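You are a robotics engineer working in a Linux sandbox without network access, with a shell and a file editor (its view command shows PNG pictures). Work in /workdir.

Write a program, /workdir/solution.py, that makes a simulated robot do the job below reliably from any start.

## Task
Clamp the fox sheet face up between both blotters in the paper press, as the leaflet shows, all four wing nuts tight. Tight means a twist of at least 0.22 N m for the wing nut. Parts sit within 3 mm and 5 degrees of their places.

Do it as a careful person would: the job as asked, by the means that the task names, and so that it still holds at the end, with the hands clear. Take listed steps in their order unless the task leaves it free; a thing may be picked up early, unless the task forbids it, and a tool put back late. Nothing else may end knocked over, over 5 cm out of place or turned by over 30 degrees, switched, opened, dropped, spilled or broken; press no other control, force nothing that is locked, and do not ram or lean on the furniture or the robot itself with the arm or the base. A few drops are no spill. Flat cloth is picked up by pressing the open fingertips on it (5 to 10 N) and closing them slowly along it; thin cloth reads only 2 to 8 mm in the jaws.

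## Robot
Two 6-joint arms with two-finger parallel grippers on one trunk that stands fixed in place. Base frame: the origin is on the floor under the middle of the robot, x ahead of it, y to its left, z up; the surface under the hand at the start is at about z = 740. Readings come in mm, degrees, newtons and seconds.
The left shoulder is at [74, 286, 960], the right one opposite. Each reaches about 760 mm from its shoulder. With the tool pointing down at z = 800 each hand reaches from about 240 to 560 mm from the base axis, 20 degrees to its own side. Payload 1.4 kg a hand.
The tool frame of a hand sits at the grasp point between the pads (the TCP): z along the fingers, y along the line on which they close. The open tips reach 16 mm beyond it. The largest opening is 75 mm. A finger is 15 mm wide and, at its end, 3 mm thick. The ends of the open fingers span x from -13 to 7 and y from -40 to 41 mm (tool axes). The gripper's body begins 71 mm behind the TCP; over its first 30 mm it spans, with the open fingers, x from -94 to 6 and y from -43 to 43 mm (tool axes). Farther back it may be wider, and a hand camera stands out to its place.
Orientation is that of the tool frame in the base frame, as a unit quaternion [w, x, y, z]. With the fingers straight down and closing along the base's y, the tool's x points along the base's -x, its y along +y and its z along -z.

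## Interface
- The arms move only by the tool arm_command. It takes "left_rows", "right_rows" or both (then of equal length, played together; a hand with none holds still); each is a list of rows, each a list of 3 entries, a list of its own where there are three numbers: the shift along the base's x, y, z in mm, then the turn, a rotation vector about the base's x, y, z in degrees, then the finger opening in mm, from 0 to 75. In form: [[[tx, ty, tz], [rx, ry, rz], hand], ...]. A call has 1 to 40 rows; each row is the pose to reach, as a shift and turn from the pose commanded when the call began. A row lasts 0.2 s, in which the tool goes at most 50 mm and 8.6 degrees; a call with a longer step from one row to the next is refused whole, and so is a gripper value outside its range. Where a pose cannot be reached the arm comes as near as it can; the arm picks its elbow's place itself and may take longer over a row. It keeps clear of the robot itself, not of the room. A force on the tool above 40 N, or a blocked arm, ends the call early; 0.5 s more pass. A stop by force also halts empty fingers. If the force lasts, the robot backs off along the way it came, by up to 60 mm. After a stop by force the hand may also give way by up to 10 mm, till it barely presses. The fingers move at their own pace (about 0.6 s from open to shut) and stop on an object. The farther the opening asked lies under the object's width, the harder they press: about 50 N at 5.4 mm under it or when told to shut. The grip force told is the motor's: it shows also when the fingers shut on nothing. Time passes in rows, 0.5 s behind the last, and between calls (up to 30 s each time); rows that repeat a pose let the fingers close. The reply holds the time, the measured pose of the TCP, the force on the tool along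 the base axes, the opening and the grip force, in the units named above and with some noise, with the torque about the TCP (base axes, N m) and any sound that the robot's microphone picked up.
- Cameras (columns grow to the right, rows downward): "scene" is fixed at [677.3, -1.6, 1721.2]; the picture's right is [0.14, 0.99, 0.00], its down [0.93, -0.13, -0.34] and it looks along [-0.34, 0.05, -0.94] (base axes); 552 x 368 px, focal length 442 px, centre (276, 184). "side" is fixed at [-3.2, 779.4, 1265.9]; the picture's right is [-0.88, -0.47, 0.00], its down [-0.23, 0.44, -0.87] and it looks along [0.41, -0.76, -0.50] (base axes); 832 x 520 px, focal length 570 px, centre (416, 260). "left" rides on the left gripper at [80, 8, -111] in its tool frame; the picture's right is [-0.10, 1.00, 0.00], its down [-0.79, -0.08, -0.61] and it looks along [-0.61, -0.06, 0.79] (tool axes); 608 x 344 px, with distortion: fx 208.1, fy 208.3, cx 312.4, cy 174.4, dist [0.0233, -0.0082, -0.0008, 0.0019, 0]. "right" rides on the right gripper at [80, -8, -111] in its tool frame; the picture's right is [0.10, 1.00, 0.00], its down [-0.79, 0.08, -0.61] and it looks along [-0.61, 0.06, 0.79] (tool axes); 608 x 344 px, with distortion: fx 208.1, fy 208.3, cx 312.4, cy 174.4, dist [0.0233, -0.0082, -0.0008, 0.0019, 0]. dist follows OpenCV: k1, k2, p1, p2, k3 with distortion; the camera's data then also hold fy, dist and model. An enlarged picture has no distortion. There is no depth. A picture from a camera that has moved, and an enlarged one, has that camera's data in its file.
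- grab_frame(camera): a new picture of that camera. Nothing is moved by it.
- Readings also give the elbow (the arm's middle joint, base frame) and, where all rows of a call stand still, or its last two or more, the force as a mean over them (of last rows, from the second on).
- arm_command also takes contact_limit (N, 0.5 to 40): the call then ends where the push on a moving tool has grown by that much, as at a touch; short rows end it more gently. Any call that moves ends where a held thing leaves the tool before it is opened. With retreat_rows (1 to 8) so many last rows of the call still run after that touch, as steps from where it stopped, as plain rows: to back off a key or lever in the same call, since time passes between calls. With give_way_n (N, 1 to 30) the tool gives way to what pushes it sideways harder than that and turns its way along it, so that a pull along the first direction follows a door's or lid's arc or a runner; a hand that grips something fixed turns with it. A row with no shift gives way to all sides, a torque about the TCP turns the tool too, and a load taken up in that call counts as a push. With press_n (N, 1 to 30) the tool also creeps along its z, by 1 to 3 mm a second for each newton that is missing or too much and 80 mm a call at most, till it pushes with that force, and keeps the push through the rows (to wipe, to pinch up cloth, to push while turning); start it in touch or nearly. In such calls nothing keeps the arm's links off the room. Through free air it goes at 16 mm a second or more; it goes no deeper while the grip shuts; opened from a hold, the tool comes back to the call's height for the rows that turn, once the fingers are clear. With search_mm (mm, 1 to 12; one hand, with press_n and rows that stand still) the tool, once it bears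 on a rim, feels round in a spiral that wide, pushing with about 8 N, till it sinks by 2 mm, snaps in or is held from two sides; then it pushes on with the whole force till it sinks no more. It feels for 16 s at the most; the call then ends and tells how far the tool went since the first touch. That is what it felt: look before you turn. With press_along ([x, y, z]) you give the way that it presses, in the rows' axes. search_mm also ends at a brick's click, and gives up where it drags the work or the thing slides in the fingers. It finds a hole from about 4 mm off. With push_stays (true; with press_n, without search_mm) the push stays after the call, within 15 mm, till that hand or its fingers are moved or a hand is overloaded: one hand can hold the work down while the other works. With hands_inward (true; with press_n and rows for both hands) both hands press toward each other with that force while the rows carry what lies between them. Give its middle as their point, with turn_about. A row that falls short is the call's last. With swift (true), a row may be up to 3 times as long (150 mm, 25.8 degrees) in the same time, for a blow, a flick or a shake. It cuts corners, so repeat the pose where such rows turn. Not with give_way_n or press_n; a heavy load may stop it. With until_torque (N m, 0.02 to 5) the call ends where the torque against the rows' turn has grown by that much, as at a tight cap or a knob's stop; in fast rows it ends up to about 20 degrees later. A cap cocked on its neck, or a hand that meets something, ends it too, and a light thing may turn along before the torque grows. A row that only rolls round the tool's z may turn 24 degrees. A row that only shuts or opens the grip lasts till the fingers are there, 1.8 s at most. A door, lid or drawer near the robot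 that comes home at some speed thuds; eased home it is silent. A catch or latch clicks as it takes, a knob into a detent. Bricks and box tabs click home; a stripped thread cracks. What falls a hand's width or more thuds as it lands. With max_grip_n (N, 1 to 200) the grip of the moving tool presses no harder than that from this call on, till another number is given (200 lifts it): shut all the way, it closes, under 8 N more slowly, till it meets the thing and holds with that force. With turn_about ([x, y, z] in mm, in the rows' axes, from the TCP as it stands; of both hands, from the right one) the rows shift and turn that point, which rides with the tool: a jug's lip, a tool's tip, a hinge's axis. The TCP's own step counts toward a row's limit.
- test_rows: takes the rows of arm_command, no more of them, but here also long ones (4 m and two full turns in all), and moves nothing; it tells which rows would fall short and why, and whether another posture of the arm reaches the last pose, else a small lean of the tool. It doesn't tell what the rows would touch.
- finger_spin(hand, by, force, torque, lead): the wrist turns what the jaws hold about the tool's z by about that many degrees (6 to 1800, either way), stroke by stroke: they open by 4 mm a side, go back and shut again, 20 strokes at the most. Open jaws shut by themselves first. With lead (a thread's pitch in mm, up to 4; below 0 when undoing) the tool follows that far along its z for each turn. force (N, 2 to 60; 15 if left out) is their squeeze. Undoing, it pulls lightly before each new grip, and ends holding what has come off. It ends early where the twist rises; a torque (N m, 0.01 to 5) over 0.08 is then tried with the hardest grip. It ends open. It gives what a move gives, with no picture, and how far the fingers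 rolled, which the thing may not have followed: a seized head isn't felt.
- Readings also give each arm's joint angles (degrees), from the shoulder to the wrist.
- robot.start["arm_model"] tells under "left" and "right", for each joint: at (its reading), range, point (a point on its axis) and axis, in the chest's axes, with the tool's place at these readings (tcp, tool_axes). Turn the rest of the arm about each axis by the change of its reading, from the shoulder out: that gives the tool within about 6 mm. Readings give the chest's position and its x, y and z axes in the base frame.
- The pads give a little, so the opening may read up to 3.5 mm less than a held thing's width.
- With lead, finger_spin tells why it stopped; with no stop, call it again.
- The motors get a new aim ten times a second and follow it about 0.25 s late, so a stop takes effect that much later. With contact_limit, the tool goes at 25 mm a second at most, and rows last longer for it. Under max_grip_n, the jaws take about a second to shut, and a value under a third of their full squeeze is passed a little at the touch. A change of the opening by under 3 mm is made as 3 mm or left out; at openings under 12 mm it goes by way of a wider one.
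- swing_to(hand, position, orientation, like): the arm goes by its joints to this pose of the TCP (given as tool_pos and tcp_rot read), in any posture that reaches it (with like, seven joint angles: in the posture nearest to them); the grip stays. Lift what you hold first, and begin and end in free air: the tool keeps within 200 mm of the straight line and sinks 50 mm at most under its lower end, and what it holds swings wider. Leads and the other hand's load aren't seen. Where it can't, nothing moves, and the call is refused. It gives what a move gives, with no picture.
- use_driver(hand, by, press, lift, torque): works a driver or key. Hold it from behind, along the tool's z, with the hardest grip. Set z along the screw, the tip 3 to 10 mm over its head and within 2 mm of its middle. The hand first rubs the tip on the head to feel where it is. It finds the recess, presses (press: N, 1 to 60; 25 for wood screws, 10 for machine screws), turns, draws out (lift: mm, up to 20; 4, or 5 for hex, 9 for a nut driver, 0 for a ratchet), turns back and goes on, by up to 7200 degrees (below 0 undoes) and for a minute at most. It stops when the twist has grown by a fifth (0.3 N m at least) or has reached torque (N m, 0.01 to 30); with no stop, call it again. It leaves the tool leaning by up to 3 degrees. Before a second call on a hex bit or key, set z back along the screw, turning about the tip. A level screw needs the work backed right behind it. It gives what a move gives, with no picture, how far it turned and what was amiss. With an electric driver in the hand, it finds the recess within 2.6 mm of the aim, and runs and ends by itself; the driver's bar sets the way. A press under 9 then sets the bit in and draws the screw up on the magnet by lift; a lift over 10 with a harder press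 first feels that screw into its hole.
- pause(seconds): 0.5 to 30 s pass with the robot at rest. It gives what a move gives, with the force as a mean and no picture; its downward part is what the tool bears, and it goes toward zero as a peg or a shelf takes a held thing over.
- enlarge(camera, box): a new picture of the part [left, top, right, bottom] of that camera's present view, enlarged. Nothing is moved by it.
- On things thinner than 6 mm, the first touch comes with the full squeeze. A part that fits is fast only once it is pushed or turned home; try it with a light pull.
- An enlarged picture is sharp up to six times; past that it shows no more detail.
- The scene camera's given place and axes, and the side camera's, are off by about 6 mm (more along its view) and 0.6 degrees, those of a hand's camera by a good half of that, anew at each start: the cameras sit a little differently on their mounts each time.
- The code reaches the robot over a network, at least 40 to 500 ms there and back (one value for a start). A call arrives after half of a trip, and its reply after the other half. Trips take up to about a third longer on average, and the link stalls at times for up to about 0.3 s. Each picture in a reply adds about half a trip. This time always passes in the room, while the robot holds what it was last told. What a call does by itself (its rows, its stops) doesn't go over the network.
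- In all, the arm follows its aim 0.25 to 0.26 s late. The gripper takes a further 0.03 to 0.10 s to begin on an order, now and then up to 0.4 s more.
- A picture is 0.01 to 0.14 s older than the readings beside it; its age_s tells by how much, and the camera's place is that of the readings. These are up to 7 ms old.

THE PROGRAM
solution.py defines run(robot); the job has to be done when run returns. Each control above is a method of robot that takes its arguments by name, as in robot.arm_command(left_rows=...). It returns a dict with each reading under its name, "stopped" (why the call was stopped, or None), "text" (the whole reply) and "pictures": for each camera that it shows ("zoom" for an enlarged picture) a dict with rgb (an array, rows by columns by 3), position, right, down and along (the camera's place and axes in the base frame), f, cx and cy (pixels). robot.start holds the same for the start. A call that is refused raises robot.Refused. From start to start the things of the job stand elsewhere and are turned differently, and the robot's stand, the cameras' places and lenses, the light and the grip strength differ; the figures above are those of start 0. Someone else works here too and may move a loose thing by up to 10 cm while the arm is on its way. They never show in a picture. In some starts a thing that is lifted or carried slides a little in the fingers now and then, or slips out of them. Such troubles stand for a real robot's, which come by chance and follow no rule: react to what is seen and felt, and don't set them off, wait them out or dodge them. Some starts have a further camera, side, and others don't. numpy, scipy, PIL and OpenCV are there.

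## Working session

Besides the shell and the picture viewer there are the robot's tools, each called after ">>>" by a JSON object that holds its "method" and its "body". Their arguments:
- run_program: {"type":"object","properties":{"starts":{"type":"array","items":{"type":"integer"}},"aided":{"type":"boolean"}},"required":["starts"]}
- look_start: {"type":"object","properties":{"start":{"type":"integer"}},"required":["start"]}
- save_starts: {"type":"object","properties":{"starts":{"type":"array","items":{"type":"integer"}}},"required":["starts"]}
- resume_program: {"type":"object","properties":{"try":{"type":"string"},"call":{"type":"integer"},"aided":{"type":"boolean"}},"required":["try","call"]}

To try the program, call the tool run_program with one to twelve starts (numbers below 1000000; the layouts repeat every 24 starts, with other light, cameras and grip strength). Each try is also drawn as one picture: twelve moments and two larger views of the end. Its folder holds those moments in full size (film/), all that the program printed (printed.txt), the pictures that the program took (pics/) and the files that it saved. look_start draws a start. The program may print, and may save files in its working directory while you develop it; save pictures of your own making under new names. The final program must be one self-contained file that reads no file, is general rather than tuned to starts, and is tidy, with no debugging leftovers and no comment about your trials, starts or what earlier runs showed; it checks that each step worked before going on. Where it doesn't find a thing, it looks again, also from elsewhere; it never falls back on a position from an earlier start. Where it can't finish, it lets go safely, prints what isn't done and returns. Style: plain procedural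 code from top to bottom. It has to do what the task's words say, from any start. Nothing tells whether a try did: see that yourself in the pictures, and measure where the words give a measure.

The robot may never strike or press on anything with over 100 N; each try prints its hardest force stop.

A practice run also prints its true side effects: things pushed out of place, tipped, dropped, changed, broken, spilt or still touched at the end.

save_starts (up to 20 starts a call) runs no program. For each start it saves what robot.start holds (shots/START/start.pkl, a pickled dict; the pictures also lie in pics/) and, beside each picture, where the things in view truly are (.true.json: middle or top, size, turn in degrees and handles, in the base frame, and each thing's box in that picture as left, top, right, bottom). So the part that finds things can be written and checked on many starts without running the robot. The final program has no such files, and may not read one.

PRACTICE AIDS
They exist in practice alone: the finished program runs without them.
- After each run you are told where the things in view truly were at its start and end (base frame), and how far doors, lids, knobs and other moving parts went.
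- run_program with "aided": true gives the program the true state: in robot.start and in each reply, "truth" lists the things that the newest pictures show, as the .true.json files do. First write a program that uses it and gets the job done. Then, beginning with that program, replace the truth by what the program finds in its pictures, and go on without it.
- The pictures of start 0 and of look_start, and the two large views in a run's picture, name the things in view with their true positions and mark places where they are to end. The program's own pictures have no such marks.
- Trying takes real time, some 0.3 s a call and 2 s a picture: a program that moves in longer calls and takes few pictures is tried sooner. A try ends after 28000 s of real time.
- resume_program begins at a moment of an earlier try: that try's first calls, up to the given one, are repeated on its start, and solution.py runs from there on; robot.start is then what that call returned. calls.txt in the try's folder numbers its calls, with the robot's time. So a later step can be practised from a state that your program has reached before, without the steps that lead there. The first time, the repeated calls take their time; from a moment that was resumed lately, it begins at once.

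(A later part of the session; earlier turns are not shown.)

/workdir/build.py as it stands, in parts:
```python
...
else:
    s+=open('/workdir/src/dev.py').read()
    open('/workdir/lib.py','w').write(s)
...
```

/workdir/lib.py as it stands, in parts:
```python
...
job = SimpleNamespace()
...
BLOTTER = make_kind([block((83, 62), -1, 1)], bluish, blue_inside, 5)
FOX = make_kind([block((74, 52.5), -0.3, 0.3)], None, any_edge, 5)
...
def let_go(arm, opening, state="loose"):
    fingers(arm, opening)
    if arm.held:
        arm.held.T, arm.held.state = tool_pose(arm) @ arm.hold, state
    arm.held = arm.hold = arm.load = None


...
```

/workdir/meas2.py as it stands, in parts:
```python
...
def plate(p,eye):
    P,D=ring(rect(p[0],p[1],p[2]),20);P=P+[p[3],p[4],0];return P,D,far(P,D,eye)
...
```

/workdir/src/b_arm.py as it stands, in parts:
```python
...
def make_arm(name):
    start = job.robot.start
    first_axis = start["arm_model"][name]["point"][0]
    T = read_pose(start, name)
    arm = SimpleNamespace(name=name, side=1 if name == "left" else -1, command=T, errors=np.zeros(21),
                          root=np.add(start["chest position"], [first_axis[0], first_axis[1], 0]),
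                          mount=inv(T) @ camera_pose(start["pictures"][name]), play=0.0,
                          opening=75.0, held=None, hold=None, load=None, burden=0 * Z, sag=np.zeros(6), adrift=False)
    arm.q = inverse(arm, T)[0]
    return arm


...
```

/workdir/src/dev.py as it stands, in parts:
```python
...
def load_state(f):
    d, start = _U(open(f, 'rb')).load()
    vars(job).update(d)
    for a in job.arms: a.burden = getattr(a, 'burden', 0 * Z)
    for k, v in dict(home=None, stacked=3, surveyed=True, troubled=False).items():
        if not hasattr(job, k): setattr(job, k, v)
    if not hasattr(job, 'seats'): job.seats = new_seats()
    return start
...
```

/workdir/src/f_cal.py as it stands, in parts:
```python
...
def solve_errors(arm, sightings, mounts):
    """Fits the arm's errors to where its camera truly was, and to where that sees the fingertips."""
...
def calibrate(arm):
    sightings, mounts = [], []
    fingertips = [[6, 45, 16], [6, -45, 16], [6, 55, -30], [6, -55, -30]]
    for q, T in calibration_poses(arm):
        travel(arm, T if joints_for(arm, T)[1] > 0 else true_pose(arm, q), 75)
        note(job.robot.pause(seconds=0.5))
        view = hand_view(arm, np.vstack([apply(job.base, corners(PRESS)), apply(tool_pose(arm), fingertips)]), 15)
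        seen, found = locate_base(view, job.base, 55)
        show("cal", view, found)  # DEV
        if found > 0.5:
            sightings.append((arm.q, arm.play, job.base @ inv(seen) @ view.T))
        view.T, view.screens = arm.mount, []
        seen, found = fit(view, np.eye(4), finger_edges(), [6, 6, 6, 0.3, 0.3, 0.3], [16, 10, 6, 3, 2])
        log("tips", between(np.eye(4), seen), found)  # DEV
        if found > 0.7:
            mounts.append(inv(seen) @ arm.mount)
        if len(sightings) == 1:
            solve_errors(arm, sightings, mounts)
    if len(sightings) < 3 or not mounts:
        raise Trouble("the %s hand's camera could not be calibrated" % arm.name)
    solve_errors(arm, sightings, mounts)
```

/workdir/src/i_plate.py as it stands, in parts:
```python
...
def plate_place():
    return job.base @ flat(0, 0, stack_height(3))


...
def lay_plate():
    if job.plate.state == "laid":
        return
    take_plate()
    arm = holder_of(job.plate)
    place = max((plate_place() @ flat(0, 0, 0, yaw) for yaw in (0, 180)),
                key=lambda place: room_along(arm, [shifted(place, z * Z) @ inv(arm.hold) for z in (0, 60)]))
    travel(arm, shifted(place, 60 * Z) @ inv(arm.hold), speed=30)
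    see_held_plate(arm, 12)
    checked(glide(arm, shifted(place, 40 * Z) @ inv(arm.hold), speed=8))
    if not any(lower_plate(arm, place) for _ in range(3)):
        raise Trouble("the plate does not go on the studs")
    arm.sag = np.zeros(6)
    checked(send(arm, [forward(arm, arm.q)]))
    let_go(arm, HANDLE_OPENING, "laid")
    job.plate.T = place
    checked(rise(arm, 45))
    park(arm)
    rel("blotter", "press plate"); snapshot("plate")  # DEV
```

```bash
cd /workdir && cat src/j_small.py src/k_nuts.py
```

```text
# ---------------------------------------------------------------- washers and nuts in the hand

# With this lean the wrist stands over the fingertips, so the arm hardly moves as they turn.
SPIN_LEAN = 11


def lies_flat(part):
    return tilt_of(part.T) < 14


def underside(kind):
    return kind.middle[2] - kind.half[2]


def grip_size(part):
    """The part's width where it is gripped, and the opening with which the fingers come."""
    if part.kind is WASHER:
        return 22, 36
    return (16, 30) if lies_flat(part) else (39.5, 54)


def grip_pose(part, turn, lean):
    """The tool round a washer, the hub of a standing nut or the wing tips of a lying one."""
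    T = part.T
    if lies_flat(part):
        bottom = apply(T, underside(part.kind) * Z)
        return tips_round(bottom + 4 * Z, pointing_down(heading(T[:3, 0]) + turn, lean), bottom[2])
    if part.kind is WASHER:
        return tips_round(apply(T, 3 * Z), pointing_down(heading(T[:3, 2]) + turn, lean), max(BOARD_Z, T[2, 3] - 9))
    return tips_round(apply(T, 12 * Z), pointing_down(heading(T[:3, 0]) + 90 + turn, lean), T[2, 3] - 8)


def best_grip(arm, part, lean, original=None):
    """The room to spare and the turn of the best grip with this lean; a part may be a stand-in for its original."""
    turns = range(0, 360, 20) if part.kind is WASHER and lies_flat(part) else (0, 180)
    return max((min(15, room_for(arm, grip_pose(part, turn, lean), grip_size(part)[1], [name_of(original or part)]))
                - abs(joints_for(arm, grip_pose(part, turn, lean))[0][5]) / 200, turn) for turn in turns)


def pick_small(arm, part, turn, lean):
    width, opening = grip_size(part)
    spread = resting_poses(part.kind, *part.T[:2, 3])[1]
    travel(arm, shifted(grip_pose(part, turn, lean), 42 * Z), opening)
    look_at(arm, part, spread)
    above = shifted(grip_pose(part, turn, lean), (np.ptp(apply(part.T, np.vstack(part.kind.body))[:, 2]) + 4) * Z)
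    checked(glide(arm, above))
    settle(arm, above, 1.2)
    look_at(arm, part, spread, 6)
    T = grip_pose(part, turn, lean)
    bear_down(arm, T)
    log("down", between(T, tool_pose(arm)), arm.force)  # DEV
    if tool_pose(arm)[2, 3] > T[2, 3] + 4:
        raise Trouble("the fingers did not get down beside the part")
    take_hold(arm, part, width)
    carry(arm, inv(T) @ part.T)
    checked(send(arm, [forward(arm, arm.q)]))
    checked(rise(arm, 35))


def in_tool_axes(arm, view):
    back = inv(tool_pose(arm))
    return SimpleNamespace(**{**vars(view), "T": back @ view.T, "screens": [apply(back, body) for body in view.screens]})


def see_hold(arm, view):
    """Measures how the small part lies in the hand; that it has sunk or tipped is believed only where it is plain."""
    view, kind = in_tool_axes(arm, view), arm.held.kind
    hold, found = best_fit(view, kind, [shifted(arm.hold, x * X) for x in (0, 2, -2, -5)], 2.5, [4, 0.3, 0.02, 0.05, 0.05, 3], 0.75)
    sunk, sunk_fit = best_fit(view, kind, [hold, shifted(hold, [-2, 0, 3])], 2.5, [4, 0.3, 2, 0.05, 0.05, 3], max(0.7, found))
    tipped, tipped_fit = best_fit(view, kind, [sunk], 2.5, [4, 0.3, 2, 0.05, 8, 3])
    show("hold", view, hold[:3, 3], found, sunk[:3, 3], sunk_fit, between(arm.hold, tipped)[4], tipped_fit)  # DEV
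    if abs(sunk[2, 3] - hold[2, 3]) > 2 and sunk_fit > found + 0.03:
        hold, found = sunk, sunk_fit
    if abs(between(hold, tipped)[4]) > 3 and tipped_fit > found + 0.1:
        hold, found = tipped, tipped_fit
    if found < 0.4:
        raise Trouble("the part is no longer in the hand as it was")
    carry(arm, hold)


# ---------------------------------------------------------------- putting parts on the studs

def new_seats():
    """For each stud, in crosswise order: the parts on it, and how far its nut has come."""
    return [SimpleNamespace(index=i, washer=None, nut=None, down=False, tight=False) for i in (0, 2, 1, 3)]


def stud_tip(seat, base=None):
    return apply(job.base if base is None else base, STUDS[seat.index] + STUD_HEIGHT * Z)


def bare_length(seat):
    return STUD_HEIGHT - stack_height(3) - PLATE_THICK - (8 if seat.washer else 0)


def bare_stud(seat):
    """The stud as far as it shows, in axes at its tip."""
    length = bare_length(seat)
    marks = [circle(-length * Z, 11, 40) + (dark_inside,)] if seat.washer else []
    return make_kind([np.vstack([cylinder(4, -length, -1), circle(0 * Z, 3, 32)[0]])], steely, any_edge, 0.8, marks)


def on_stud(seat, yaw, lean, base=None):
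    """The tool pose in which the hand holds a part that is all the way down on the stud."""
    bottom = stud_tip(seat, base) - bare_length(seat) * Z
    return tips_round(bottom + 4 * Z, pointing_down(yaw, lean), bottom[2])


def names_at(seat):
    return ["stud%d" % seat.index] + [name_of(part) for part in (seat.washer, seat.nut) if part]


def best_approach(arm, seat, lean):
    """The room to spare and the yaw with which a washer is best put on this stud."""
    outward = heading(stud_tip(seat) - arm.root)
    return max((min(15, room_for(arm, on_stud(seat, outward + turn, lean), 36, names_at(seat), lift=60))
                - abs(turn) / 200, outward + turn) for turn in range(-100, 101, 20))


def see_stud(arm, seat, tip, reach):
    """Measures in one picture the part in the hand and the stud below it; returns the stud's tip."""
    body = np.vstack(arm.held.kind.body)
    view = hand_view(arm, np.vstack([apply(tool_pose(arm) @ arm.hold, body), tip, tip - 20 * Z]), reach + 6)
    see_hold(arm, view)
    view.screens += [apply(tool_pose(arm) @ arm.hold, piece) for piece in arm.held.kind.body]
    T, found = locate(view, bare_stud(seat), [flat(*tip)], reach, [reach, reach, 0.4, 0.01, 0.01, 0.01])
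    show("stud", view, T[:3, 3] - tip, found)  # DEV
    if found < 0.45:
        raise Trouble("a stud is not where it was seen")
    return T[:3, 3]


def holding_over(arm, tip, yaw, gap):
    """The tool pose that holds the part level and its underside gap mm over the tip."""
    R = inv(arm.hold)[:3, :3]
    T = flat(*tip + (gap - underside(arm.held.kind)) * Z, yaw - heading(-R[:, 0]))
    return T @ inv(arm.hold)


def gap_over(arm, tip):
    return apply(tool_pose(arm) @ arm.hold, underside(arm.held.kind) * Z) - tip


def line_up(arm, seat, yaw):
    """Brings the held part just over the stud, guided by the hand's camera; returns the stud's tip."""
    travel(arm, holding_over(arm, stud_tip(seat), yaw, 28))
    tip = see_stud(arm, seat, stud_tip(seat), 14)
    checked(glide(arm, holding_over(arm, tip, yaw, 7), speed=10))
    for _ in range(3):
        settle(arm, holding_over(arm, tip, yaw, 7), 0.4, 4)
        tip = see_stud(arm, seat, tip, 3)
        log("lined", gap_over(arm, tip))  # DEV
        if np.hypot(*gap_over(arm, tip)[:2]) < 0.7:
            break
    return tip


def circling(T, radius):
    return [shifted(T, point) for point in circle(0 * Z, radius, 10)[0]] + [T]


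def fit_washer(arm, seat, yaw):
    """Lets the held washer down on the stud, feeling round for the bore where it meets the tip."""
    tip = line_up(arm, seat, yaw)
    checked(glide(arm, holding_over(arm, tip, yaw, -9), speed=4))
    for radius in (1.5, 2.8, 4):
        log("washer", gap_over(arm, tip), arm.force)  # DEV
        if gap_over(arm, tip)[2] < -5:
            break
        checked(glide(arm, *circling(holding_over(arm, tip, yaw, -9), radius), speed=1.5))
    if gap_over(arm, tip)[2] > -5:
        raise Trouble("a washer does not go on its stud")
    checked(glide(arm, shifted(tool_pose(arm), (-gap_over(arm, tip)[2] - bare_length(seat) + 2) * Z), speed=5))
    washer, place = arm.held, flat(*tip - (bare_length(seat) - 4) * Z)
    let_go(arm, 36)
    checked(rise(arm, 35))
    view = hand_view(arm, apply(place, WASHER.body[0]), 15)
    view.screens.append(apply(flat(*tip), cylinder(4.5, 4 - bare_length(seat), 0)))
    T, found = best_fit(view, WASHER, [place], 3, [2, 2, 0.05, 0.05, 0.05, 0.05])
    show("seated", view, between(place, T), found)  # DEV
    if found < 0.45 or np.linalg.norm(between(place, T)[:2]) > 3:
        raise Trouble("a washer did not stay on its stud")
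    washer.T, washer.state, seat.washer = flat(*stud_tip(seat) - (bare_length(seat) - 4) * Z), "on", washer


# ---------------------------------------------------------------- wing nuts

PITCH, NUT_OPENING = 1.25, 56
# The nuts are first left this far over their washers, so that none of them tips the plate.
SLACK = 0.9
TIGHT_TORQUE = 0.36


def spin_room(arm, seat, base=None):
    """The room to spare that the arm has for half-turn strokes at this stud."""
    outward, room = heading(stud_tip(seat, base) - arm.root), 99
    for turn in (0, 108, -108, 54, -54):
        T = on_stud(seat, outward + turn, SPIN_LEAN, base)
        room = min(room, room_for(arm, T, NUT_OPENING, ["stud", "part", "base", "plate", "handle"], lift=40))
        if room < 0:
            break
    return room


def spinners(seat):
    """The arms that can turn a nut on this stud, the one with the most room first."""
    rated = [(spin_room(arm, seat), arm) for arm in job.arms]
    return [arm for room, arm in sorted(rated, key=lambda r: -r[0]) if room > 0]


def round_hub(bottom, yaw):
    """The tool pose with the fingers round the hub of a nut whose underside is at this point."""
    return tips_round(bottom + 5 * Z, pointing_down(yaw, SPIN_LEAN), bottom[2] + 1.5)


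def swing(arm, T, axis, degrees, speed=25, **options):
    """Takes the tool from T round the upright line through the point axis."""
    poses = [turned(T, axis, Z, a) for a in np.linspace(0, degrees, int(abs(degrees) / 12) + 2)[1:]]
    return glide(arm, *poses, speed=speed, **options)


def see_nut(arm, seat, foot, gap, yaws):
    """Measures a nut on its stud: the middle of the washer's top, the gap between them and the wings' heading."""
    view = hand_view(arm, [foot - 8 * Z, foot + 30 * Z], 28)
    nut, found = locate(view, NUT, [flat(*foot + gap * Z, yaw) for yaw in yaws], 12, [10, 10, 0.02, 0.02, 0.02, 8])
    own = SimpleNamespace(**{**vars(view), "screens": view.screens + [apply(nut, piece) for piece in NUT.body]})
    under = flat(*nut[:2, 3], foot[2] - 4)
    away = unit((foot - view.T[:3, 3]) * [1, 1, 0])
    rim = make_kind(WASHER.body, darkness, dark_inside, 1)
    washer, washer_fit = best_fit(own, rim, [shifted(under, d * away) for d in (0, 3, -3, 6, -6)], 3,
                                  [5, 5, 0.02, 0.02, 0.02, 0.02], 0.7)
    show("washer", own, washer[:3, 3] - foot, washer_fit)  # DEV
    foot, sight = apply(washer, 4 * Z), nut[:3, 3] - view.T[:3, 3]
    gap = nut[2, 3] - foot[2] + sight[2] * ((foot - nut[:3, 3]) @ away) / (sight @ away)
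    nut, found = best_fit(view, NUT, [pose(nut[:3, :3], foot + gap * Z)], 1.5, [0.1, 0.1, 3, 0.02, 0.02, 5])
    show("nut", view, nut[2, 3] - foot[2], heading(nut[:3, 0]), found)  # DEV
    if found < 0.45 or washer_fit < 0.35 or not -2.5 < nut[2, 3] - foot[2] < 11:
        raise Trouble("a nut does not stand on its stud as it should")
    seat.nut.T = flat(*stud_tip(seat) + (nut[2, 3] - foot[2] - bare_length(seat)) * Z, heading(nut[:3, 0]))
    return foot, nut[2, 3] - foot[2], heading(nut[:3, 0])


def start_nut(arm, seat):
    """Sets the held nut on the stud, gives it half a turn and tries with a light pull that the thread has taken."""
    yaw = heading(stud_tip(seat) - arm.root) + 90
    tip = line_up(arm, seat, yaw)
    pressed = holding_over(arm, tip, yaw, -9)
    checked(glide(arm, pressed, speed=3))
    for radius in (1.5, 2.8, 4):
        log("nut on", gap_over(arm, tip), arm.force)  # DEV
        if gap_over(arm, tip)[2] < -3:
            break
        checked(glide(arm, *circling(pressed, radius), speed=1.5))
    checked(swing(arm, pressed, tip, -180, 18))
    low = gap_over(arm, tip)[2]
    checked(glide(arm, holding_over(arm, tip, yaw - 180, 6), speed=4))
    log("pull", low, gap_over(arm, tip), arm.force)  # DEV
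    if gap_over(arm, tip)[2] > low + 4:
        raise Trouble("a nut does not take the thread")
    checked(send(arm, [forward(arm, arm.q)]))
    seat.nut = arm.held
    let_go(arm, NUT_OPENING, "on")


def wings_at(arm, foot, wings):
    """The yaw that lines the fingers up with the wings, and how far the wrist can turn on from there."""
    outward = heading(foot - arm.root)
    ahead = 20 + wrap(wings - outward - 20, 180)
    return outward + ahead, ahead + 106


def come_to_nut(arm, seat):
    """Brings the open fingers to a nut on its stud and measures it."""
    foot = stud_tip(seat) - bare_length(seat) * Z
    gap, wings = seat.nut.T[2, 3] - foot[2], heading(seat.nut.T[:3, 0])
    if np.linalg.norm(tool_pose(arm)[:3, 3] - foot) > 45:
        travel(arm, shifted(round_hub(foot + gap * Z, wings_at(arm, foot, wings)[0]), 26 * Z), NUT_OPENING)
    return see_nut(arm, seat, foot, gap, wings + np.arange(0, 180, 15))


def take_hub(arm, bottom, yaw):
    """Turns the open fingers round the stud to the yaw and shuts them on the nut's hub."""
    T, here, outward = round_hub(bottom, yaw), tool_pose(arm), heading(bottom - arm.root)
    start = outward + wrap(heading(-here[:3, 0]) - outward)
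    height = (here[2, 3] - T[2, 3]) * (here[2, 3] - T[2, 3] > 8)
    if abs(yaw - start) > 3:
        checked(swing(arm, shifted(round_hub(bottom, start), height * Z), bottom, yaw - start))
    if height:
        checked(glide(arm, T, speed=10))
    settle(arm, T, 1.8, 3)
    gap = fingers(arm, 0)
    log("hub", between(T, tool_pose(arm))[:3], gap)  # DEV
    if not 12 < gap < 17.5:
        raise Trouble("the fingers did not close on a nut's hub")
    return T


def turn_nut(arm, bottom, wings, degrees, torque, speed):
    """Turns a nut in strokes by the degrees or up to the torque; tells whether the torque stopped it."""
    while degrees > 20:
        yaw, travel_left = wings_at(arm, bottom, wings)
        stroke = min(degrees, 180, travel_left)
        reply = swing(arm, take_hub(arm, bottom, yaw), bottom, -stroke, speed, until_torque=torque)
        log("stroke", stroke, wrap(yaw - heading(-tool_pose(arm)[:3, 0]) - 90) + 90, arm.torque[2], arm.gap, reply["stopped"])  # DEV
        fingers(arm, NUT_OPENING)
        regain(arm)
        if reply["stopped"]:
            return True
        bottom, wings, degrees = bottom - stroke * PITCH / 360 * Z, yaw - stroke + 1, degrees - stroke
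    return False


def run_down(arm, seat):
    """Turns a started nut down until it is close over its washer."""
    for _ in range(5):
        foot, gap, wings = come_to_nut(arm, seat)
        degrees = (gap - SLACK) / PITCH * 360
        seat.down = degrees < 90
        if seat.down:
            break
        turn_nut(arm, foot + gap * Z, wings, min(degrees, 1260), 0.2, 25)
    checked(rise(arm, 35))
    if not seat.down:
        raise Trouble("a nut does not run down")


def tighten(arm, seat):
    """Turns a nut by half a turn at the most; tells whether it got tight and how far it went."""
    foot, gap, wings = come_to_nut(arm, seat)
    tight = turn_nut(arm, foot + gap * Z, wings, 180, TIGHT_TORQUE, 9)
    went = (wings - see_nut(arm, seat, foot, gap, wings + np.arange(0, 180, 15))[2] + 10) % 180 - 10
    log("TIGHTEN", seat.index, gap, tight, went)  # DEV
    checked(rise(arm, 35))
    return tight, went
```

```bash
cd /workdir && cat src/l_moving.py src/m_steps.py; cat off.py t9.py lg2.sh
```

```text
# ---------------------------------------------------------------- moving things to where the arms can work

def see_press(reach):
    """Measures with the fixed camera where the closed press stands."""
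    view = scene_view(apply(job.plate.T, corners(PRESS)), reach + 15)
    guesses = nudged(best_overlaps(view, PLATE, swivelled(job.plate.T, (0, -4, 4)), reach)[0])
    T, found = best_fit(view, PLATE, guesses, 5, [30, 30, 0.02, 0.02, 0.02, 5], 0.8)
    show("press", view, between(job.plate.T, T), found)  # DEV
    if found < 0.45:
        raise Trouble("the press is not where it was")
    press_is_at(levelled(levelled(T, job.plate.T[2, 3]) @ inv(job.plate.T) @ job.base, BASE_Z))


def off_path(target, points):
    """How far the points lie from the ground that the press sweeps on its way to the target."""
    way = between(job.base, target)
    return np.min([box_distance(twisted(job.base, share * way), (*PRESS, 200), points)
                   for share in np.linspace(0, 1, 12)], axis=0)


def within_one_reach(base, spare):
    seats = sorted(job.seats, key=lambda seat: -stud_tip(seat, base)[0])
    return any(all(spin_room(arm, seat, base) > spare for seat in seats) for arm in job.arms)


def working_place():
    """The nearest place for the press where one hand can turn all four nuts."""
    if within_one_reach(job.base, 0):
        return job.base
    rack = apply(job.rack, along_sides(corners((50, 70)), 6)[0])
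    shifts = sorted(itertools.product(range(-200, 41, 8), range(-96, 361, 12), [0]), key=lambda d: np.hypot(1.4 * d[0], d[1]))
    for inset, spare in ((68, 8), (50, 5)):
        for base in (shifted(job.base, shift) for shift in shifts):
            if (over_board(base[:3, 3], -inset) and within_one_reach(base, spare)
                    and off_path(base, rack).min() > min(10, off_path(job.base, rack).min() - 1)):
                return base
    raise Trouble("there is no place where a hand reaches all four studs")


def plan_drag(target):
    """The arm and the grip on the handle with which the press can be drawn to the target."""
    options, skip = [], ["handle", "plate", "stud", "base"] + [name_of(part) for part in press_parts()]
    for arm, (grip, lean) in itertools.product(job.arms, handle_grips()):
        ends = [job.plate.T @ grip, target @ inv(job.base) @ job.plate.T @ grip]
        room = room_along(arm, ends + [shifted(T, 45 * Z) for T in ends])
        if (room > 1 and posture_ok(arm, ends[0], HANDLE_OPENING, 1, skip[:2])
                and posture_ok(arm, ends[1], HANDLE_OPENING, 5, skip)):
            options.append((min(room, 24) - abs(lean) / 4, arm, grip))
    if not options:
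        raise Trouble("no hand can draw the press to where it is wanted")
    return max(options, key=lambda o: o[0])[1:]


def drag_press(target):
    """Slides the press by its handle; the pull that this takes is learnt from how far the hand falls short."""
    arm, grip = plan_drag(target)
    log("DRAG", arm.name, grip[:3, 2], between(job.base, target))  # DEV
    way, plate = between(job.base, target), job.plate.T
    job.home = job.base if job.home is None else job.home
    take_handle(arm, grip)
    start, length = tool_pose(arm), np.linalg.norm(way[:2])
    ahead, pull, come = unit(way[:3]), 2.0, 0.0
    for _ in range(int(length / 25) + 10):
        aim = min(come + 30, length)
        arm.burden = -pull * ahead
        checked(glide(arm, twisted(start, way * aim / length), speed=6))
        come = between(start, tool_pose(arm))[:3] @ ahead
        log("drag", aim, come, pull, between(twisted(start, way * come / length), tool_pose(arm)), arm.force)  # DEV
        if come > length - 1.5:
            break
        pull = np.clip(pull + min(0.1 * (aim - come) + 0.15, 1.5), 0, 16)
    arm.burden = 0 * Z
    checked(send(arm, joint_rows(arm, [arm.q], 8)))
    moved = between(start, tool_pose(arm)) * [1, 1, 0, 0, 0, 1]
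    let_go(arm, HANDLE_OPENING, "laid")
    job.plate.T = plate
    press_is_at(twisted(job.base, moved))
    checked(rise(arm, 45))
    park(arm)
    see_press(20)


def setting_down(kind, hold, R, spot):
    """The tool pose, turned as R, in which the held part or the fingers just touch the spot."""
    T = pose(R, spot - R @ apply(hold, kind.middle))
    lowest = np.vstack([apply(T @ hold, np.vstack(kind.body)), apply(T, TIP_CORNERS)])[:, 2].min()
    return shifted(T, (spot[2] - lowest) * Z)


def righting_lean(hold):
    """The lean in which the hand holds the part most nearly upright, and the tilt that is left."""
    tilt, lean = min((tilt_of(pose(pointing_down(0, lean), 0 * Z) @ hold), lean) for lean in range(-28, 45, 3))
    return lean, tilt


def free_spots(part, near, target):
    """Places on the board with room for the fingers and off the press's way, nearest to the point first."""
    grid = itertools.product(np.arange(30 - BOARD[0], 120, 20), np.arange(30 - BOARD[1], BOARD[1] - 29, 20), [0])
    spots = apply(job.board, list(grid))
    room = clearances(np.c_[spots + 8 * Z, np.zeros(len(spots))][:, None], ["table", "board", name_of(part)]).min(0)
    spots = spots[(room > 42) & (off_path(target, spots) > 52)]
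    return spots[np.argsort(np.linalg.norm(spots - near, axis=1))]


def ways_to_take(part, righting, original=None):
    """Arm, turn, lean and the lean for setting down, for all grips on a part; the best first."""
    options = []
    for arm, lean in itertools.product(job.arms, range(-25, 45, 6)):
        for turn in [best_grip(arm, part, lean)[1]] if lies_flat(part) else (0, 180):
            T = grip_pose(part, turn, lean)
            later, tilt = righting_lean(inv(T) @ part.T) if righting else (lean, 0)
            room = room_for(arm, T, grip_size(part)[1], [name_of(original or part)]) if tilt < 35 else 0
            if room > 0:
                options.append((min(room, 8) - tilt / 2 - (abs(lean - 8) + abs(later - 8)) / 12, arm, turn, lean, later))
    return [option[1:] for option in sorted(options, key=lambda o: -o[0])]


def plan_setting_down(arm, part, hold, lean, takers, target):
    """The tool pose that sets the part on a free spot: upright for one of the takers, else ready for righting."""
    near = np.mean([hand.root * [1, 1, 0] + [330, 0, BOARD_Z] for hand in [arm] + takers[:1]], axis=0)
    for spot in free_spots(part, near, target)[:40]:
        for turn in (0, 30, -30, 60, -60, 90, -90):
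            T = setting_down(part.kind, hold, pointing_down(heading(spot - arm.root) + turn, lean), spot)
            if room_for(arm, T, grip_size(part)[1], [name_of(part)]) < 3:
                continue
            laid = SimpleNamespace(kind=part.kind, T=T @ hold)
            if tilt_of(laid.T) > 40:
                if ways_to_take(laid, True, part):
                    return T
                continue
            laid.T = levelled(laid.T, spot[2] - underside(part.kind))
            if not takers or any(best_grip(taker, laid, SPIN_LEAN, part)[0] > 4 for taker in takers):
                return T
    return None


def set_down(arm, T):
    part = arm.held
    travel(arm, shifted(T, 35 * Z))
    settle(arm, shifted(T, 35 * Z), 3, 2)
    bear_down(arm, T, 2)
    let_go(arm, min(75, arm.gap + 16))
    checked(rise(arm, 40))
    middle = apply(part.T, part.kind.middle)
    guesses, spread = resting_poses(part.kind, *middle[:2])
    part.T = guesses[0]
    look_at(arm, part, spread, 14, guesses)


def move_small(parts, takers, target):
    """Brings one of the washers or nuts to a free spot off the press's way, if it can be upright and to a taker."""
    for righting, wanted in ((True, takers), (True, []), (False, [])):
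        for part in parts:
            if lies_flat(part) and wanted is not takers:
                continue
            for arm, turn, lean, later in ways_to_take(part, righting)[:12]:
                hold = inv(grip_pose(part, turn, lean)) @ part.T
                T = plan_setting_down(arm, part, hold, later, wanted, target)
                if T is not None:
                    log("MOVE", arm.name, part.T[:3, 3], tilt_of(part.T), turn, lean, later, T[:3, 3])  # DEV
                    pick_small(arm, part, turn, lean)
                    return set_down(arm, T)
    raise Trouble("no hand can move a loose part to a better place")


# ---------------------------------------------------------------- the steps of the job

def loose(parts):
    return [part for part in parts if part.state == "loose"]


def in_the_way(target):
    """The loose parts that the press would meet on its way to the target."""
    if np.linalg.norm(between(job.base, target)) < 1:
        return []
    return [part for part in loose(job.washers + job.nuts) if off_path(target, part.T[:3, 3]) < 16 + part.kind.half[0]]


def plan_washer(target):
    """The best way to bring a flat washer straight to a bare stud, or None; those in the press's way go first."""
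    options, first = [], [name_of(part) for part in in_the_way(target)]
    for arm, lean in itertools.product(job.arms, (SPIN_LEAN, 0, 22)):
        takes = [best_grip(arm, part, lean) + (part,) for part in loose(job.washers) if lies_flat(part)]
        puts = [best_approach(arm, seat, lean) + (seat,) for seat in job.seats if not seat.washer]
        for (take_room, turn, part), (put_room, yaw, seat) in itertools.product(takes, puts):
            if take_room > 0 and put_room > 4:
                rating = min(take_room, put_room, 8) - abs(lean - SPIN_LEAN) / 6 + 20 * (name_of(part) in first)
                options.append((rating, arm, part, turn, lean, seat, yaw))
    return max(options, key=lambda o: o[0])[1:] if options else None


def bring_press(target):
    for part in in_the_way(target):
        move_small([part], [], target)
    drag_press(target)


def put_washers():
    for _ in range(14):
        bare = [seat for seat in job.seats if not seat.washer]
        if not bare:
            rel("blotter", "press plate", "spacer washer"); snapshot("washers")  # DEV
            return
        if not loose(job.washers):
            raise Trouble("a washer was not found")
        target = working_place()
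        option = plan_washer(target)
        takers = [arm for arm in job.arms if any(best_approach(arm, seat, SPIN_LEAN)[0] > 4 for seat in bare)]
        if option:
            arm, part, turn, lean, seat, yaw = option
            log("WASHER", arm.name, part.T[:3, 3], turn, lean, seat.index, yaw)  # DEV
            pick_small(arm, part, turn, lean)
            fit_washer(arm, seat, yaw)
        elif takers and (target is job.base or in_the_way(target) or not all(map(lies_flat, loose(job.washers)))):
            first = [name_of(part) for part in in_the_way(target)]
            move_small(sorted(loose(job.washers), key=lambda w: (name_of(w) not in first, lies_flat(w))), takers, target)
        else:
            bring_press(target)
    raise Trouble("the washers are not all on")


def plan_nut():
    """The best way to bring a standing nut straight to a stud that has none, or None."""
    options = []
    for seat in job.seats:
        for arm in [] if seat.nut else spinners(seat):
            for part in filter(lies_flat, loose(job.nuts)):
                room, turn = best_grip(arm, part, SPIN_LEAN)
                if room > 0:
                    options.append((min(room, 6) + min(spin_room(arm, seat), 10) / 2 - part.T[1, 3] / 1000, arm, part, turn, seat))
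    return max(options, key=lambda o: o[0])[1:] if options else None


def put_nuts():
    for _ in range(20):
        target = working_place()
        started = [seat for seat in job.seats if seat.nut and not seat.down]
        bare = [seat for seat in job.seats if not seat.nut]
        if target is not job.base:
            bring_press(target)
        elif started:
            arms = spinners(started[0])
            run_down(min(arms, key=lambda arm: np.linalg.norm(tool_pose(arm)[:3, 3] - stud_tip(started[0]))), started[0])
            snapshot("down%d" % sum(seat.down for seat in job.seats))  # DEV
        elif not bare:
            return
        elif not loose(job.nuts):
            raise Trouble("a nut was not found")
        elif plan_nut():
            arm, part, turn, seat = plan_nut()
            log("NUT", arm.name, part.T[:3, 3], turn, seat.index)  # DEV
            pick_small(arm, part, turn, SPIN_LEAN)
            start_nut(arm, seat)
        else:
            move_small(sorted(loose(job.nuts), key=lambda nut: -nut.T[1, 3]), spinners(bare[0]), job.base)
    raise Trouble("the nuts are not all on")


def tighten_nuts():
    """Goes round crosswise until none of the nuts gives any more at the full twist."""
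    firm = 0
    for seat in job.seats * 9:
        arms = spinners(seat)
        if not arms:
            bring_press(working_place())
            continue
        tight, went = tighten(max(arms, key=lambda arm: arm.side), seat)
        firm = 0 if not tight else firm + 1 if went < 12 else 1
        rel("press plate", "wing nut", "press base")  # DEV
        if firm == 4:
            snapshot("tight")  # DEV
            return
    raise Trouble("the nuts are not all tight")


def return_press():
    for _ in range(3):
        if job.home is None or np.linalg.norm(between(job.base, job.home)) < 3:
            return
        bring_press(job.home)
    if np.linalg.norm(between(job.base, job.home)) > 15:
        raise Trouble("the press is not back at its place")


def calibrate_arms():
    for arm in job.arms:
        if not arm.errors.any():
            calibrate(arm)
    snapshot("cal")  # DEV


# ---------------------------------------------------------------- recovery

def put_away(arm):
    """Sets a held washer or nut down on a free spot."""
    part = arm.held
    checked(rise(arm, 35))
    T = plan_setting_down(arm, part, arm.hold, righting_lean(arm.hold)[0], [], job.base)
    if T is None:
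        raise Trouble("there is no free spot for the part in the hand")
    set_down(arm, T)


def make_safe(arm):
    """Relaxes the arm, sets down what it holds, except a sheet, and takes the hand clear."""
    part = arm.held
    arm.burden = arm.burden * Z
    note(job.robot.pause(seconds=1))
    regain(arm)
    send(arm, joint_rows(arm, [against_friction(arm, arm.q, arm.q)], 8))
    if part and part.kind in (BLOTTER, FOX):
        checked(rise(arm, 30))
        return
    if part is job.plate and arm.gap > 12 and arm.burden.any():
        put_plate_back(arm)
    elif part and part is not job.plate and arm.gap > 8:
        put_away(arm)
    on_press = arm.held is job.plate and any(seat.washer for seat in job.seats)
    arm.burden = 0 * Z
    let_go(arm, max(arm.opening, arm.gap + 16), "laid" if on_press else "loose")
    if clearance(arm_balls(arm, arm.q, arm.opening)) < 25:
        rise(arm, 40)


def attempt(step):
    """Runs a step; after trouble it makes the hands safe, looks round anew and goes on with the step."""
    for tries_left in range(7, -1, -1):
        try:
            if job.troubled:
                for arm in job.arms:
                    make_safe(arm)
                survey()
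                job.troubled = False
            return step()
        except (Trouble, job.robot.Refused) as trouble:
            log("TROUBLE", step.__name__, repr(trouble)); snapshot("trouble%d" % job.calls)  # DEV
            job.troubled = True
            if not tries_left:
                raise Trouble(str(trouble))


def start_job(robot):
    job.robot = robot
    job.robot = Spy(robot)  # DEV
    job.arms = [make_arm("left"), make_arm("right")]
    note(robot.start)
    job.scene_pose = camera_pose(robot.start["pictures"]["scene"])
    job.sheets, job.plate = [new_part(kind, None, "racked") for kind, _, _ in SLOTS], new_part(PLATE, None)
    job.washers, job.nuts, job.seats = [], [], new_seats()
    job.base = job.home = None
    job.stacked, job.surveyed, job.troubled = 0, False, False


STEPS = [(survey, "finding the parts"), (calibrate_arms, "calibrating the arms"), (stack_sheets, "laying the sheets"),
         (lay_plate, "laying the plate"), (put_washers, "putting on the washers"), (put_nuts, "putting on the nuts"),
         (tighten_nuts, "tightening the nuts"), (return_press, "sliding the press back to its place")]


def do_steps(steps):
    for i, (step, _) in enumerate(steps):
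        try:
            attempt(step)
        except Trouble as trouble:
            print("Not done: %s (%s)." % (", ".join(name for _, name in steps[i:]), trouble))
            return False
    return True


def run(robot):
    start_job(robot)
    if do_steps(STEPS):
        print("The press is loaded and its four nuts are tight.")
    for arm in job.arms:
        park(arm)
# offline job state from the saved truth
from lib import *
import json,glob,lib
class FR:
    Refused=Exception
def things(s):
    d={}
    for f in glob.glob(f'shots/{s}/pics/*.true.json'):
        t=json.load(open(f));th=t if isinstance(t,list) else t.get('things',t)
        for x in th: d[(x['name'],tuple(x['centre']))]=x
    return list(d.values())
def setup(s):
    job.surveyed=True;job.home=None
    r=FR();r.start=pickle.load(open(f'shots/{s}/start.pkl','rb'));job.robot=r
    job.arms=[make_arm('left'),make_arm('right')];note(r.start)
    for a in job.arms: a.q=np.array([85*a.side,-5,5,-20,0,0.]);a.command=forward(a,a.q)
    job.scene_pose=camera_pose(r.start['pictures']['scene'])
    th=things(s);g=lambda n:[x for x in th if x['name']==n]
    h=dict(centre=np.add(g('fox sheet')[0]['centre'],[0,-49,0]),yaw=-90);job.board=flat(h['centre'][0]-45,h['centre'][1]+260,748,0)
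    b=g('press base')[0];job.base=flat(*b['centre'][:2],BASE_Z,b['yaw']+90)
    job.base=job.base@flat(0,0,0,0 if b['size'][0]<b['size'][1] else 90)
    p=g('press plate')[0];job.plate=new_part(PLATE,flat(*p['centre'][:2],748,p['yaw']+(90 if p['size'][0]<p['size'][1] else 0)))
    job.rack=flat(*h['centre'][:2],748,h['yaw']+90)
    job.sheets=[new_part(k,slot_pose(job.rack,i),'racked') for i,(k,_,_) in enumerate(SLOTS)]
    job.washers=[]
    for w in g('spacer washer'):
        c=np.array(w['centre']);T=flat(*c)
        if w.get('tilt',0)>10:
            l=apply(inv(job.board),c);ax=int(np.argmax(np.abs(l[:2])-BOARD));dn=job.board[:3,ax]*np.sign(l[ax])
            T=pose(rot(np.cross(Z,dn),w['tilt']),c)
        job.washers.append(new_part(WASHER,T))
    job.nuts=[]
    for n in g('wing nut'):
        c=n['centre']
        job.nuts.append(new_part(NUT,flat(c[0],c[1],748+8,n['yaw'])@pose(rot(X,-90),-10*Y) if n.get('tilt',0)>45 else flat(c[0],c[1],748,n['yaw'])))
lib.log=lambda *a:print(*[('%.1f'%x if isinstance(x,(float,np.floating)) else x) for x in a])
def after_sheets():
    for i,sh in enumerate(job.sheets): sh.T=sheet_places(i)[0];sh.state='laid'
# dry run of the planners on all layouts
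from off import *
import time,sys
def sim(s):
    setup(s);after_sheets();job.seats=new_seats();job.home=job.base
    job.plate.T=plate_place();job.plate.state='laid'
    ev=[]
    lib.log=lambda *a:None;lib.snapshot=lambda *a:None
    def pick(arm,part,turn,lean):
        T=grip_pose(part,turn,lean);arm.held=part;part.state='held';carry(arm,inv(T)@part.T);ev.append(arm.name[0].upper()+('w' if part.kind is WASHER else 'n')+('' if lean==11 else str(lean)))
    def fw(arm,seat,yaw):
        w=arm.held;w.T=flat(*stud_tip(seat)-(bare_length(seat)-4)*Z);w.state='on';seat.washer=w;arm.held=arm.load=None;ev[-1]+='>%d'%seat.index
    def sn(arm,seat):
        n=arm.held;n.T=flat(*stud_tip(seat)-9*Z);n.state='on';seat.nut=n;seat.down=True;arm.held=arm.load=None;ev[-1]+='>%d'%seat.index
    def sd(arm,T):
        p=arm.held;t=tilt_of(T@arm.hold);p.T=levelled(T@arm.hold,BOARD_Z-underside(p.kind));p.state='loose';arm.held=arm.load=None;ev[-1]+='~t%.0f'%t
    def dp(t):
        arm,g=plan_drag(t);ev.append('DRAG%s(%.0f,%.0f)'%(arm.name[0],*between(job.base,t)[:2]));press_is_at(t)
    lib.pick_small,lib.fit_washer,lib.start_nut,lib.set_down,lib.drag_press=pick,fw,sn,sd,dp
    t0=time.time()
    try:
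        put_washers();put_nuts()
        if job.base is not job.home: dp(job.home)
    except Trouble as e: ev.append('TROUBLE '+str(e))
    print(s,' '.join(ev),'%.0fs'%(time.time()-t0),flush=True)
for s in map(int,sys.argv[1:]): sim(s)
#!/bin/bash
for d in /workdir/runs/$1*; do echo "== $d"; sed -n "/${3:-.}/,\$p" $d/log.txt | grep "$2" | sed -e 's/^\[[0-9]* //' -e "s/'//g" -e 's/\.0\([],)]\)/\1/g' -e 's/  */ /g' -e 's/, /,/g' | cut -c1-${4:-170}; grep -A40 Traceback $d/printed.txt | tail -1; done
```

```bash
cd /workdir && python3 - <<'E'
import re
def sub(f,a,b,n=1):
    s=open(f).read(); assert a in s,(f,a); open(f,'w').write(s.replace(a,b) if n==0 else s.replace(a,b,n))
m='src/m_steps.py'
sub(m,"    if part and part.kind in (BLOTTER, FOX):\n","    if any(part is sheet for sheet in job.sheets):\n")
sub(m,"    if part is job.plate and arm.gap > 12 and arm.burden.any():\n","    if part is job.plate and arm.gap > 12 and not job.closed:\n")
sub(m,"""    on_press = arm.held is job.plate and any(seat.washer for seat in job.seats)
    arm.burden = 0 * Z
    let_go(arm, max(arm.opening, arm.gap + 16), "laid" if on_press else "loose")
""","""    arm.burden = 0 * Z
    let_go(arm, max(arm.opening, arm.gap + 16))
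    if job.closed:
        job.plate.T, job.plate.state = plate_place(), "laid"
""")
sub(m,"    job.stacked, job.surveyed, job.troubled = 0, False, False\n","    job.stacked, job.surveyed, job.closed, job.troubled = 0, False, False, False\n")
sub(m,"        if not arm.errors.any():\n            calibrate(arm)\n","        if not arm.calibrated:\n            calibrate(arm)\n")
sub('src/b_arm.py',"sag=np.zeros(6), adrift=False)","sag=np.zeros(6),\n                          adrift=False, calibrated=False)")
sub('src/f_cal.py',"""could not be calibrated" % arm.name)
    solve_errors(arm, sightings, mounts)
""","""could not be calibrated" % arm.name)
    solve_errors(arm, sightings, mounts)
    arm.calibrated = True
""")
sub('src/i_plate.py',"    if job.plate.state == \"laid\":\n        return\n","    if job.closed:\n        return\n")
sub('src/i_plate.py',"    job.plate.T = place\n","    job.plate.T, job.closed = place, True\n")
sub('src/dev.py',"troubled=False).items()","troubled=False, closed=job.plate.state=='laid').items()")
sub('off.py',"job.surveyed=True;","job.truth=None;job.surveyed=True;")
E
python3 build.py && timeout 500 python3 t9.py 0 3 7 12
```

```text
0 Lw>2 Lw>1 Rw5~t0 Ln41~t21 DRAGl(-96,120) Lw>0 Rw5~t0 Lw>3 Ln>1 Rn>2 Ln>0 Rn5~t0 Ln>3 DRAGl(96,-120) 8s
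3 Lw>2 Lw>1 Lw23~t1 DRAGl(-112,84) Lw>0 Lw22>3 Ln>1 Ln41~t21 Ln>2 Rn-13~t33 Ln>0 Rn5~t0 Ln>3 DRAGl(112,-84) 8s
7 Lw>2 Lw>1 Lw23~t1 DRAGl(-88,84) Lw>0 Lw-19~t0 Lw>3 Ln>1 Rn>2 Ln35~t90 Ln>0 Rn-25~t21 Ln>3 DRAGl(88,-84) 6s
12 Lw>0 Lw>2 Lw>1 Lw22>3 DRAGl(-32,12) Ln>1 Ln>2 Ln>0 Rn41~t21 Ln>3 DRAGl(32,-12) 5s
```

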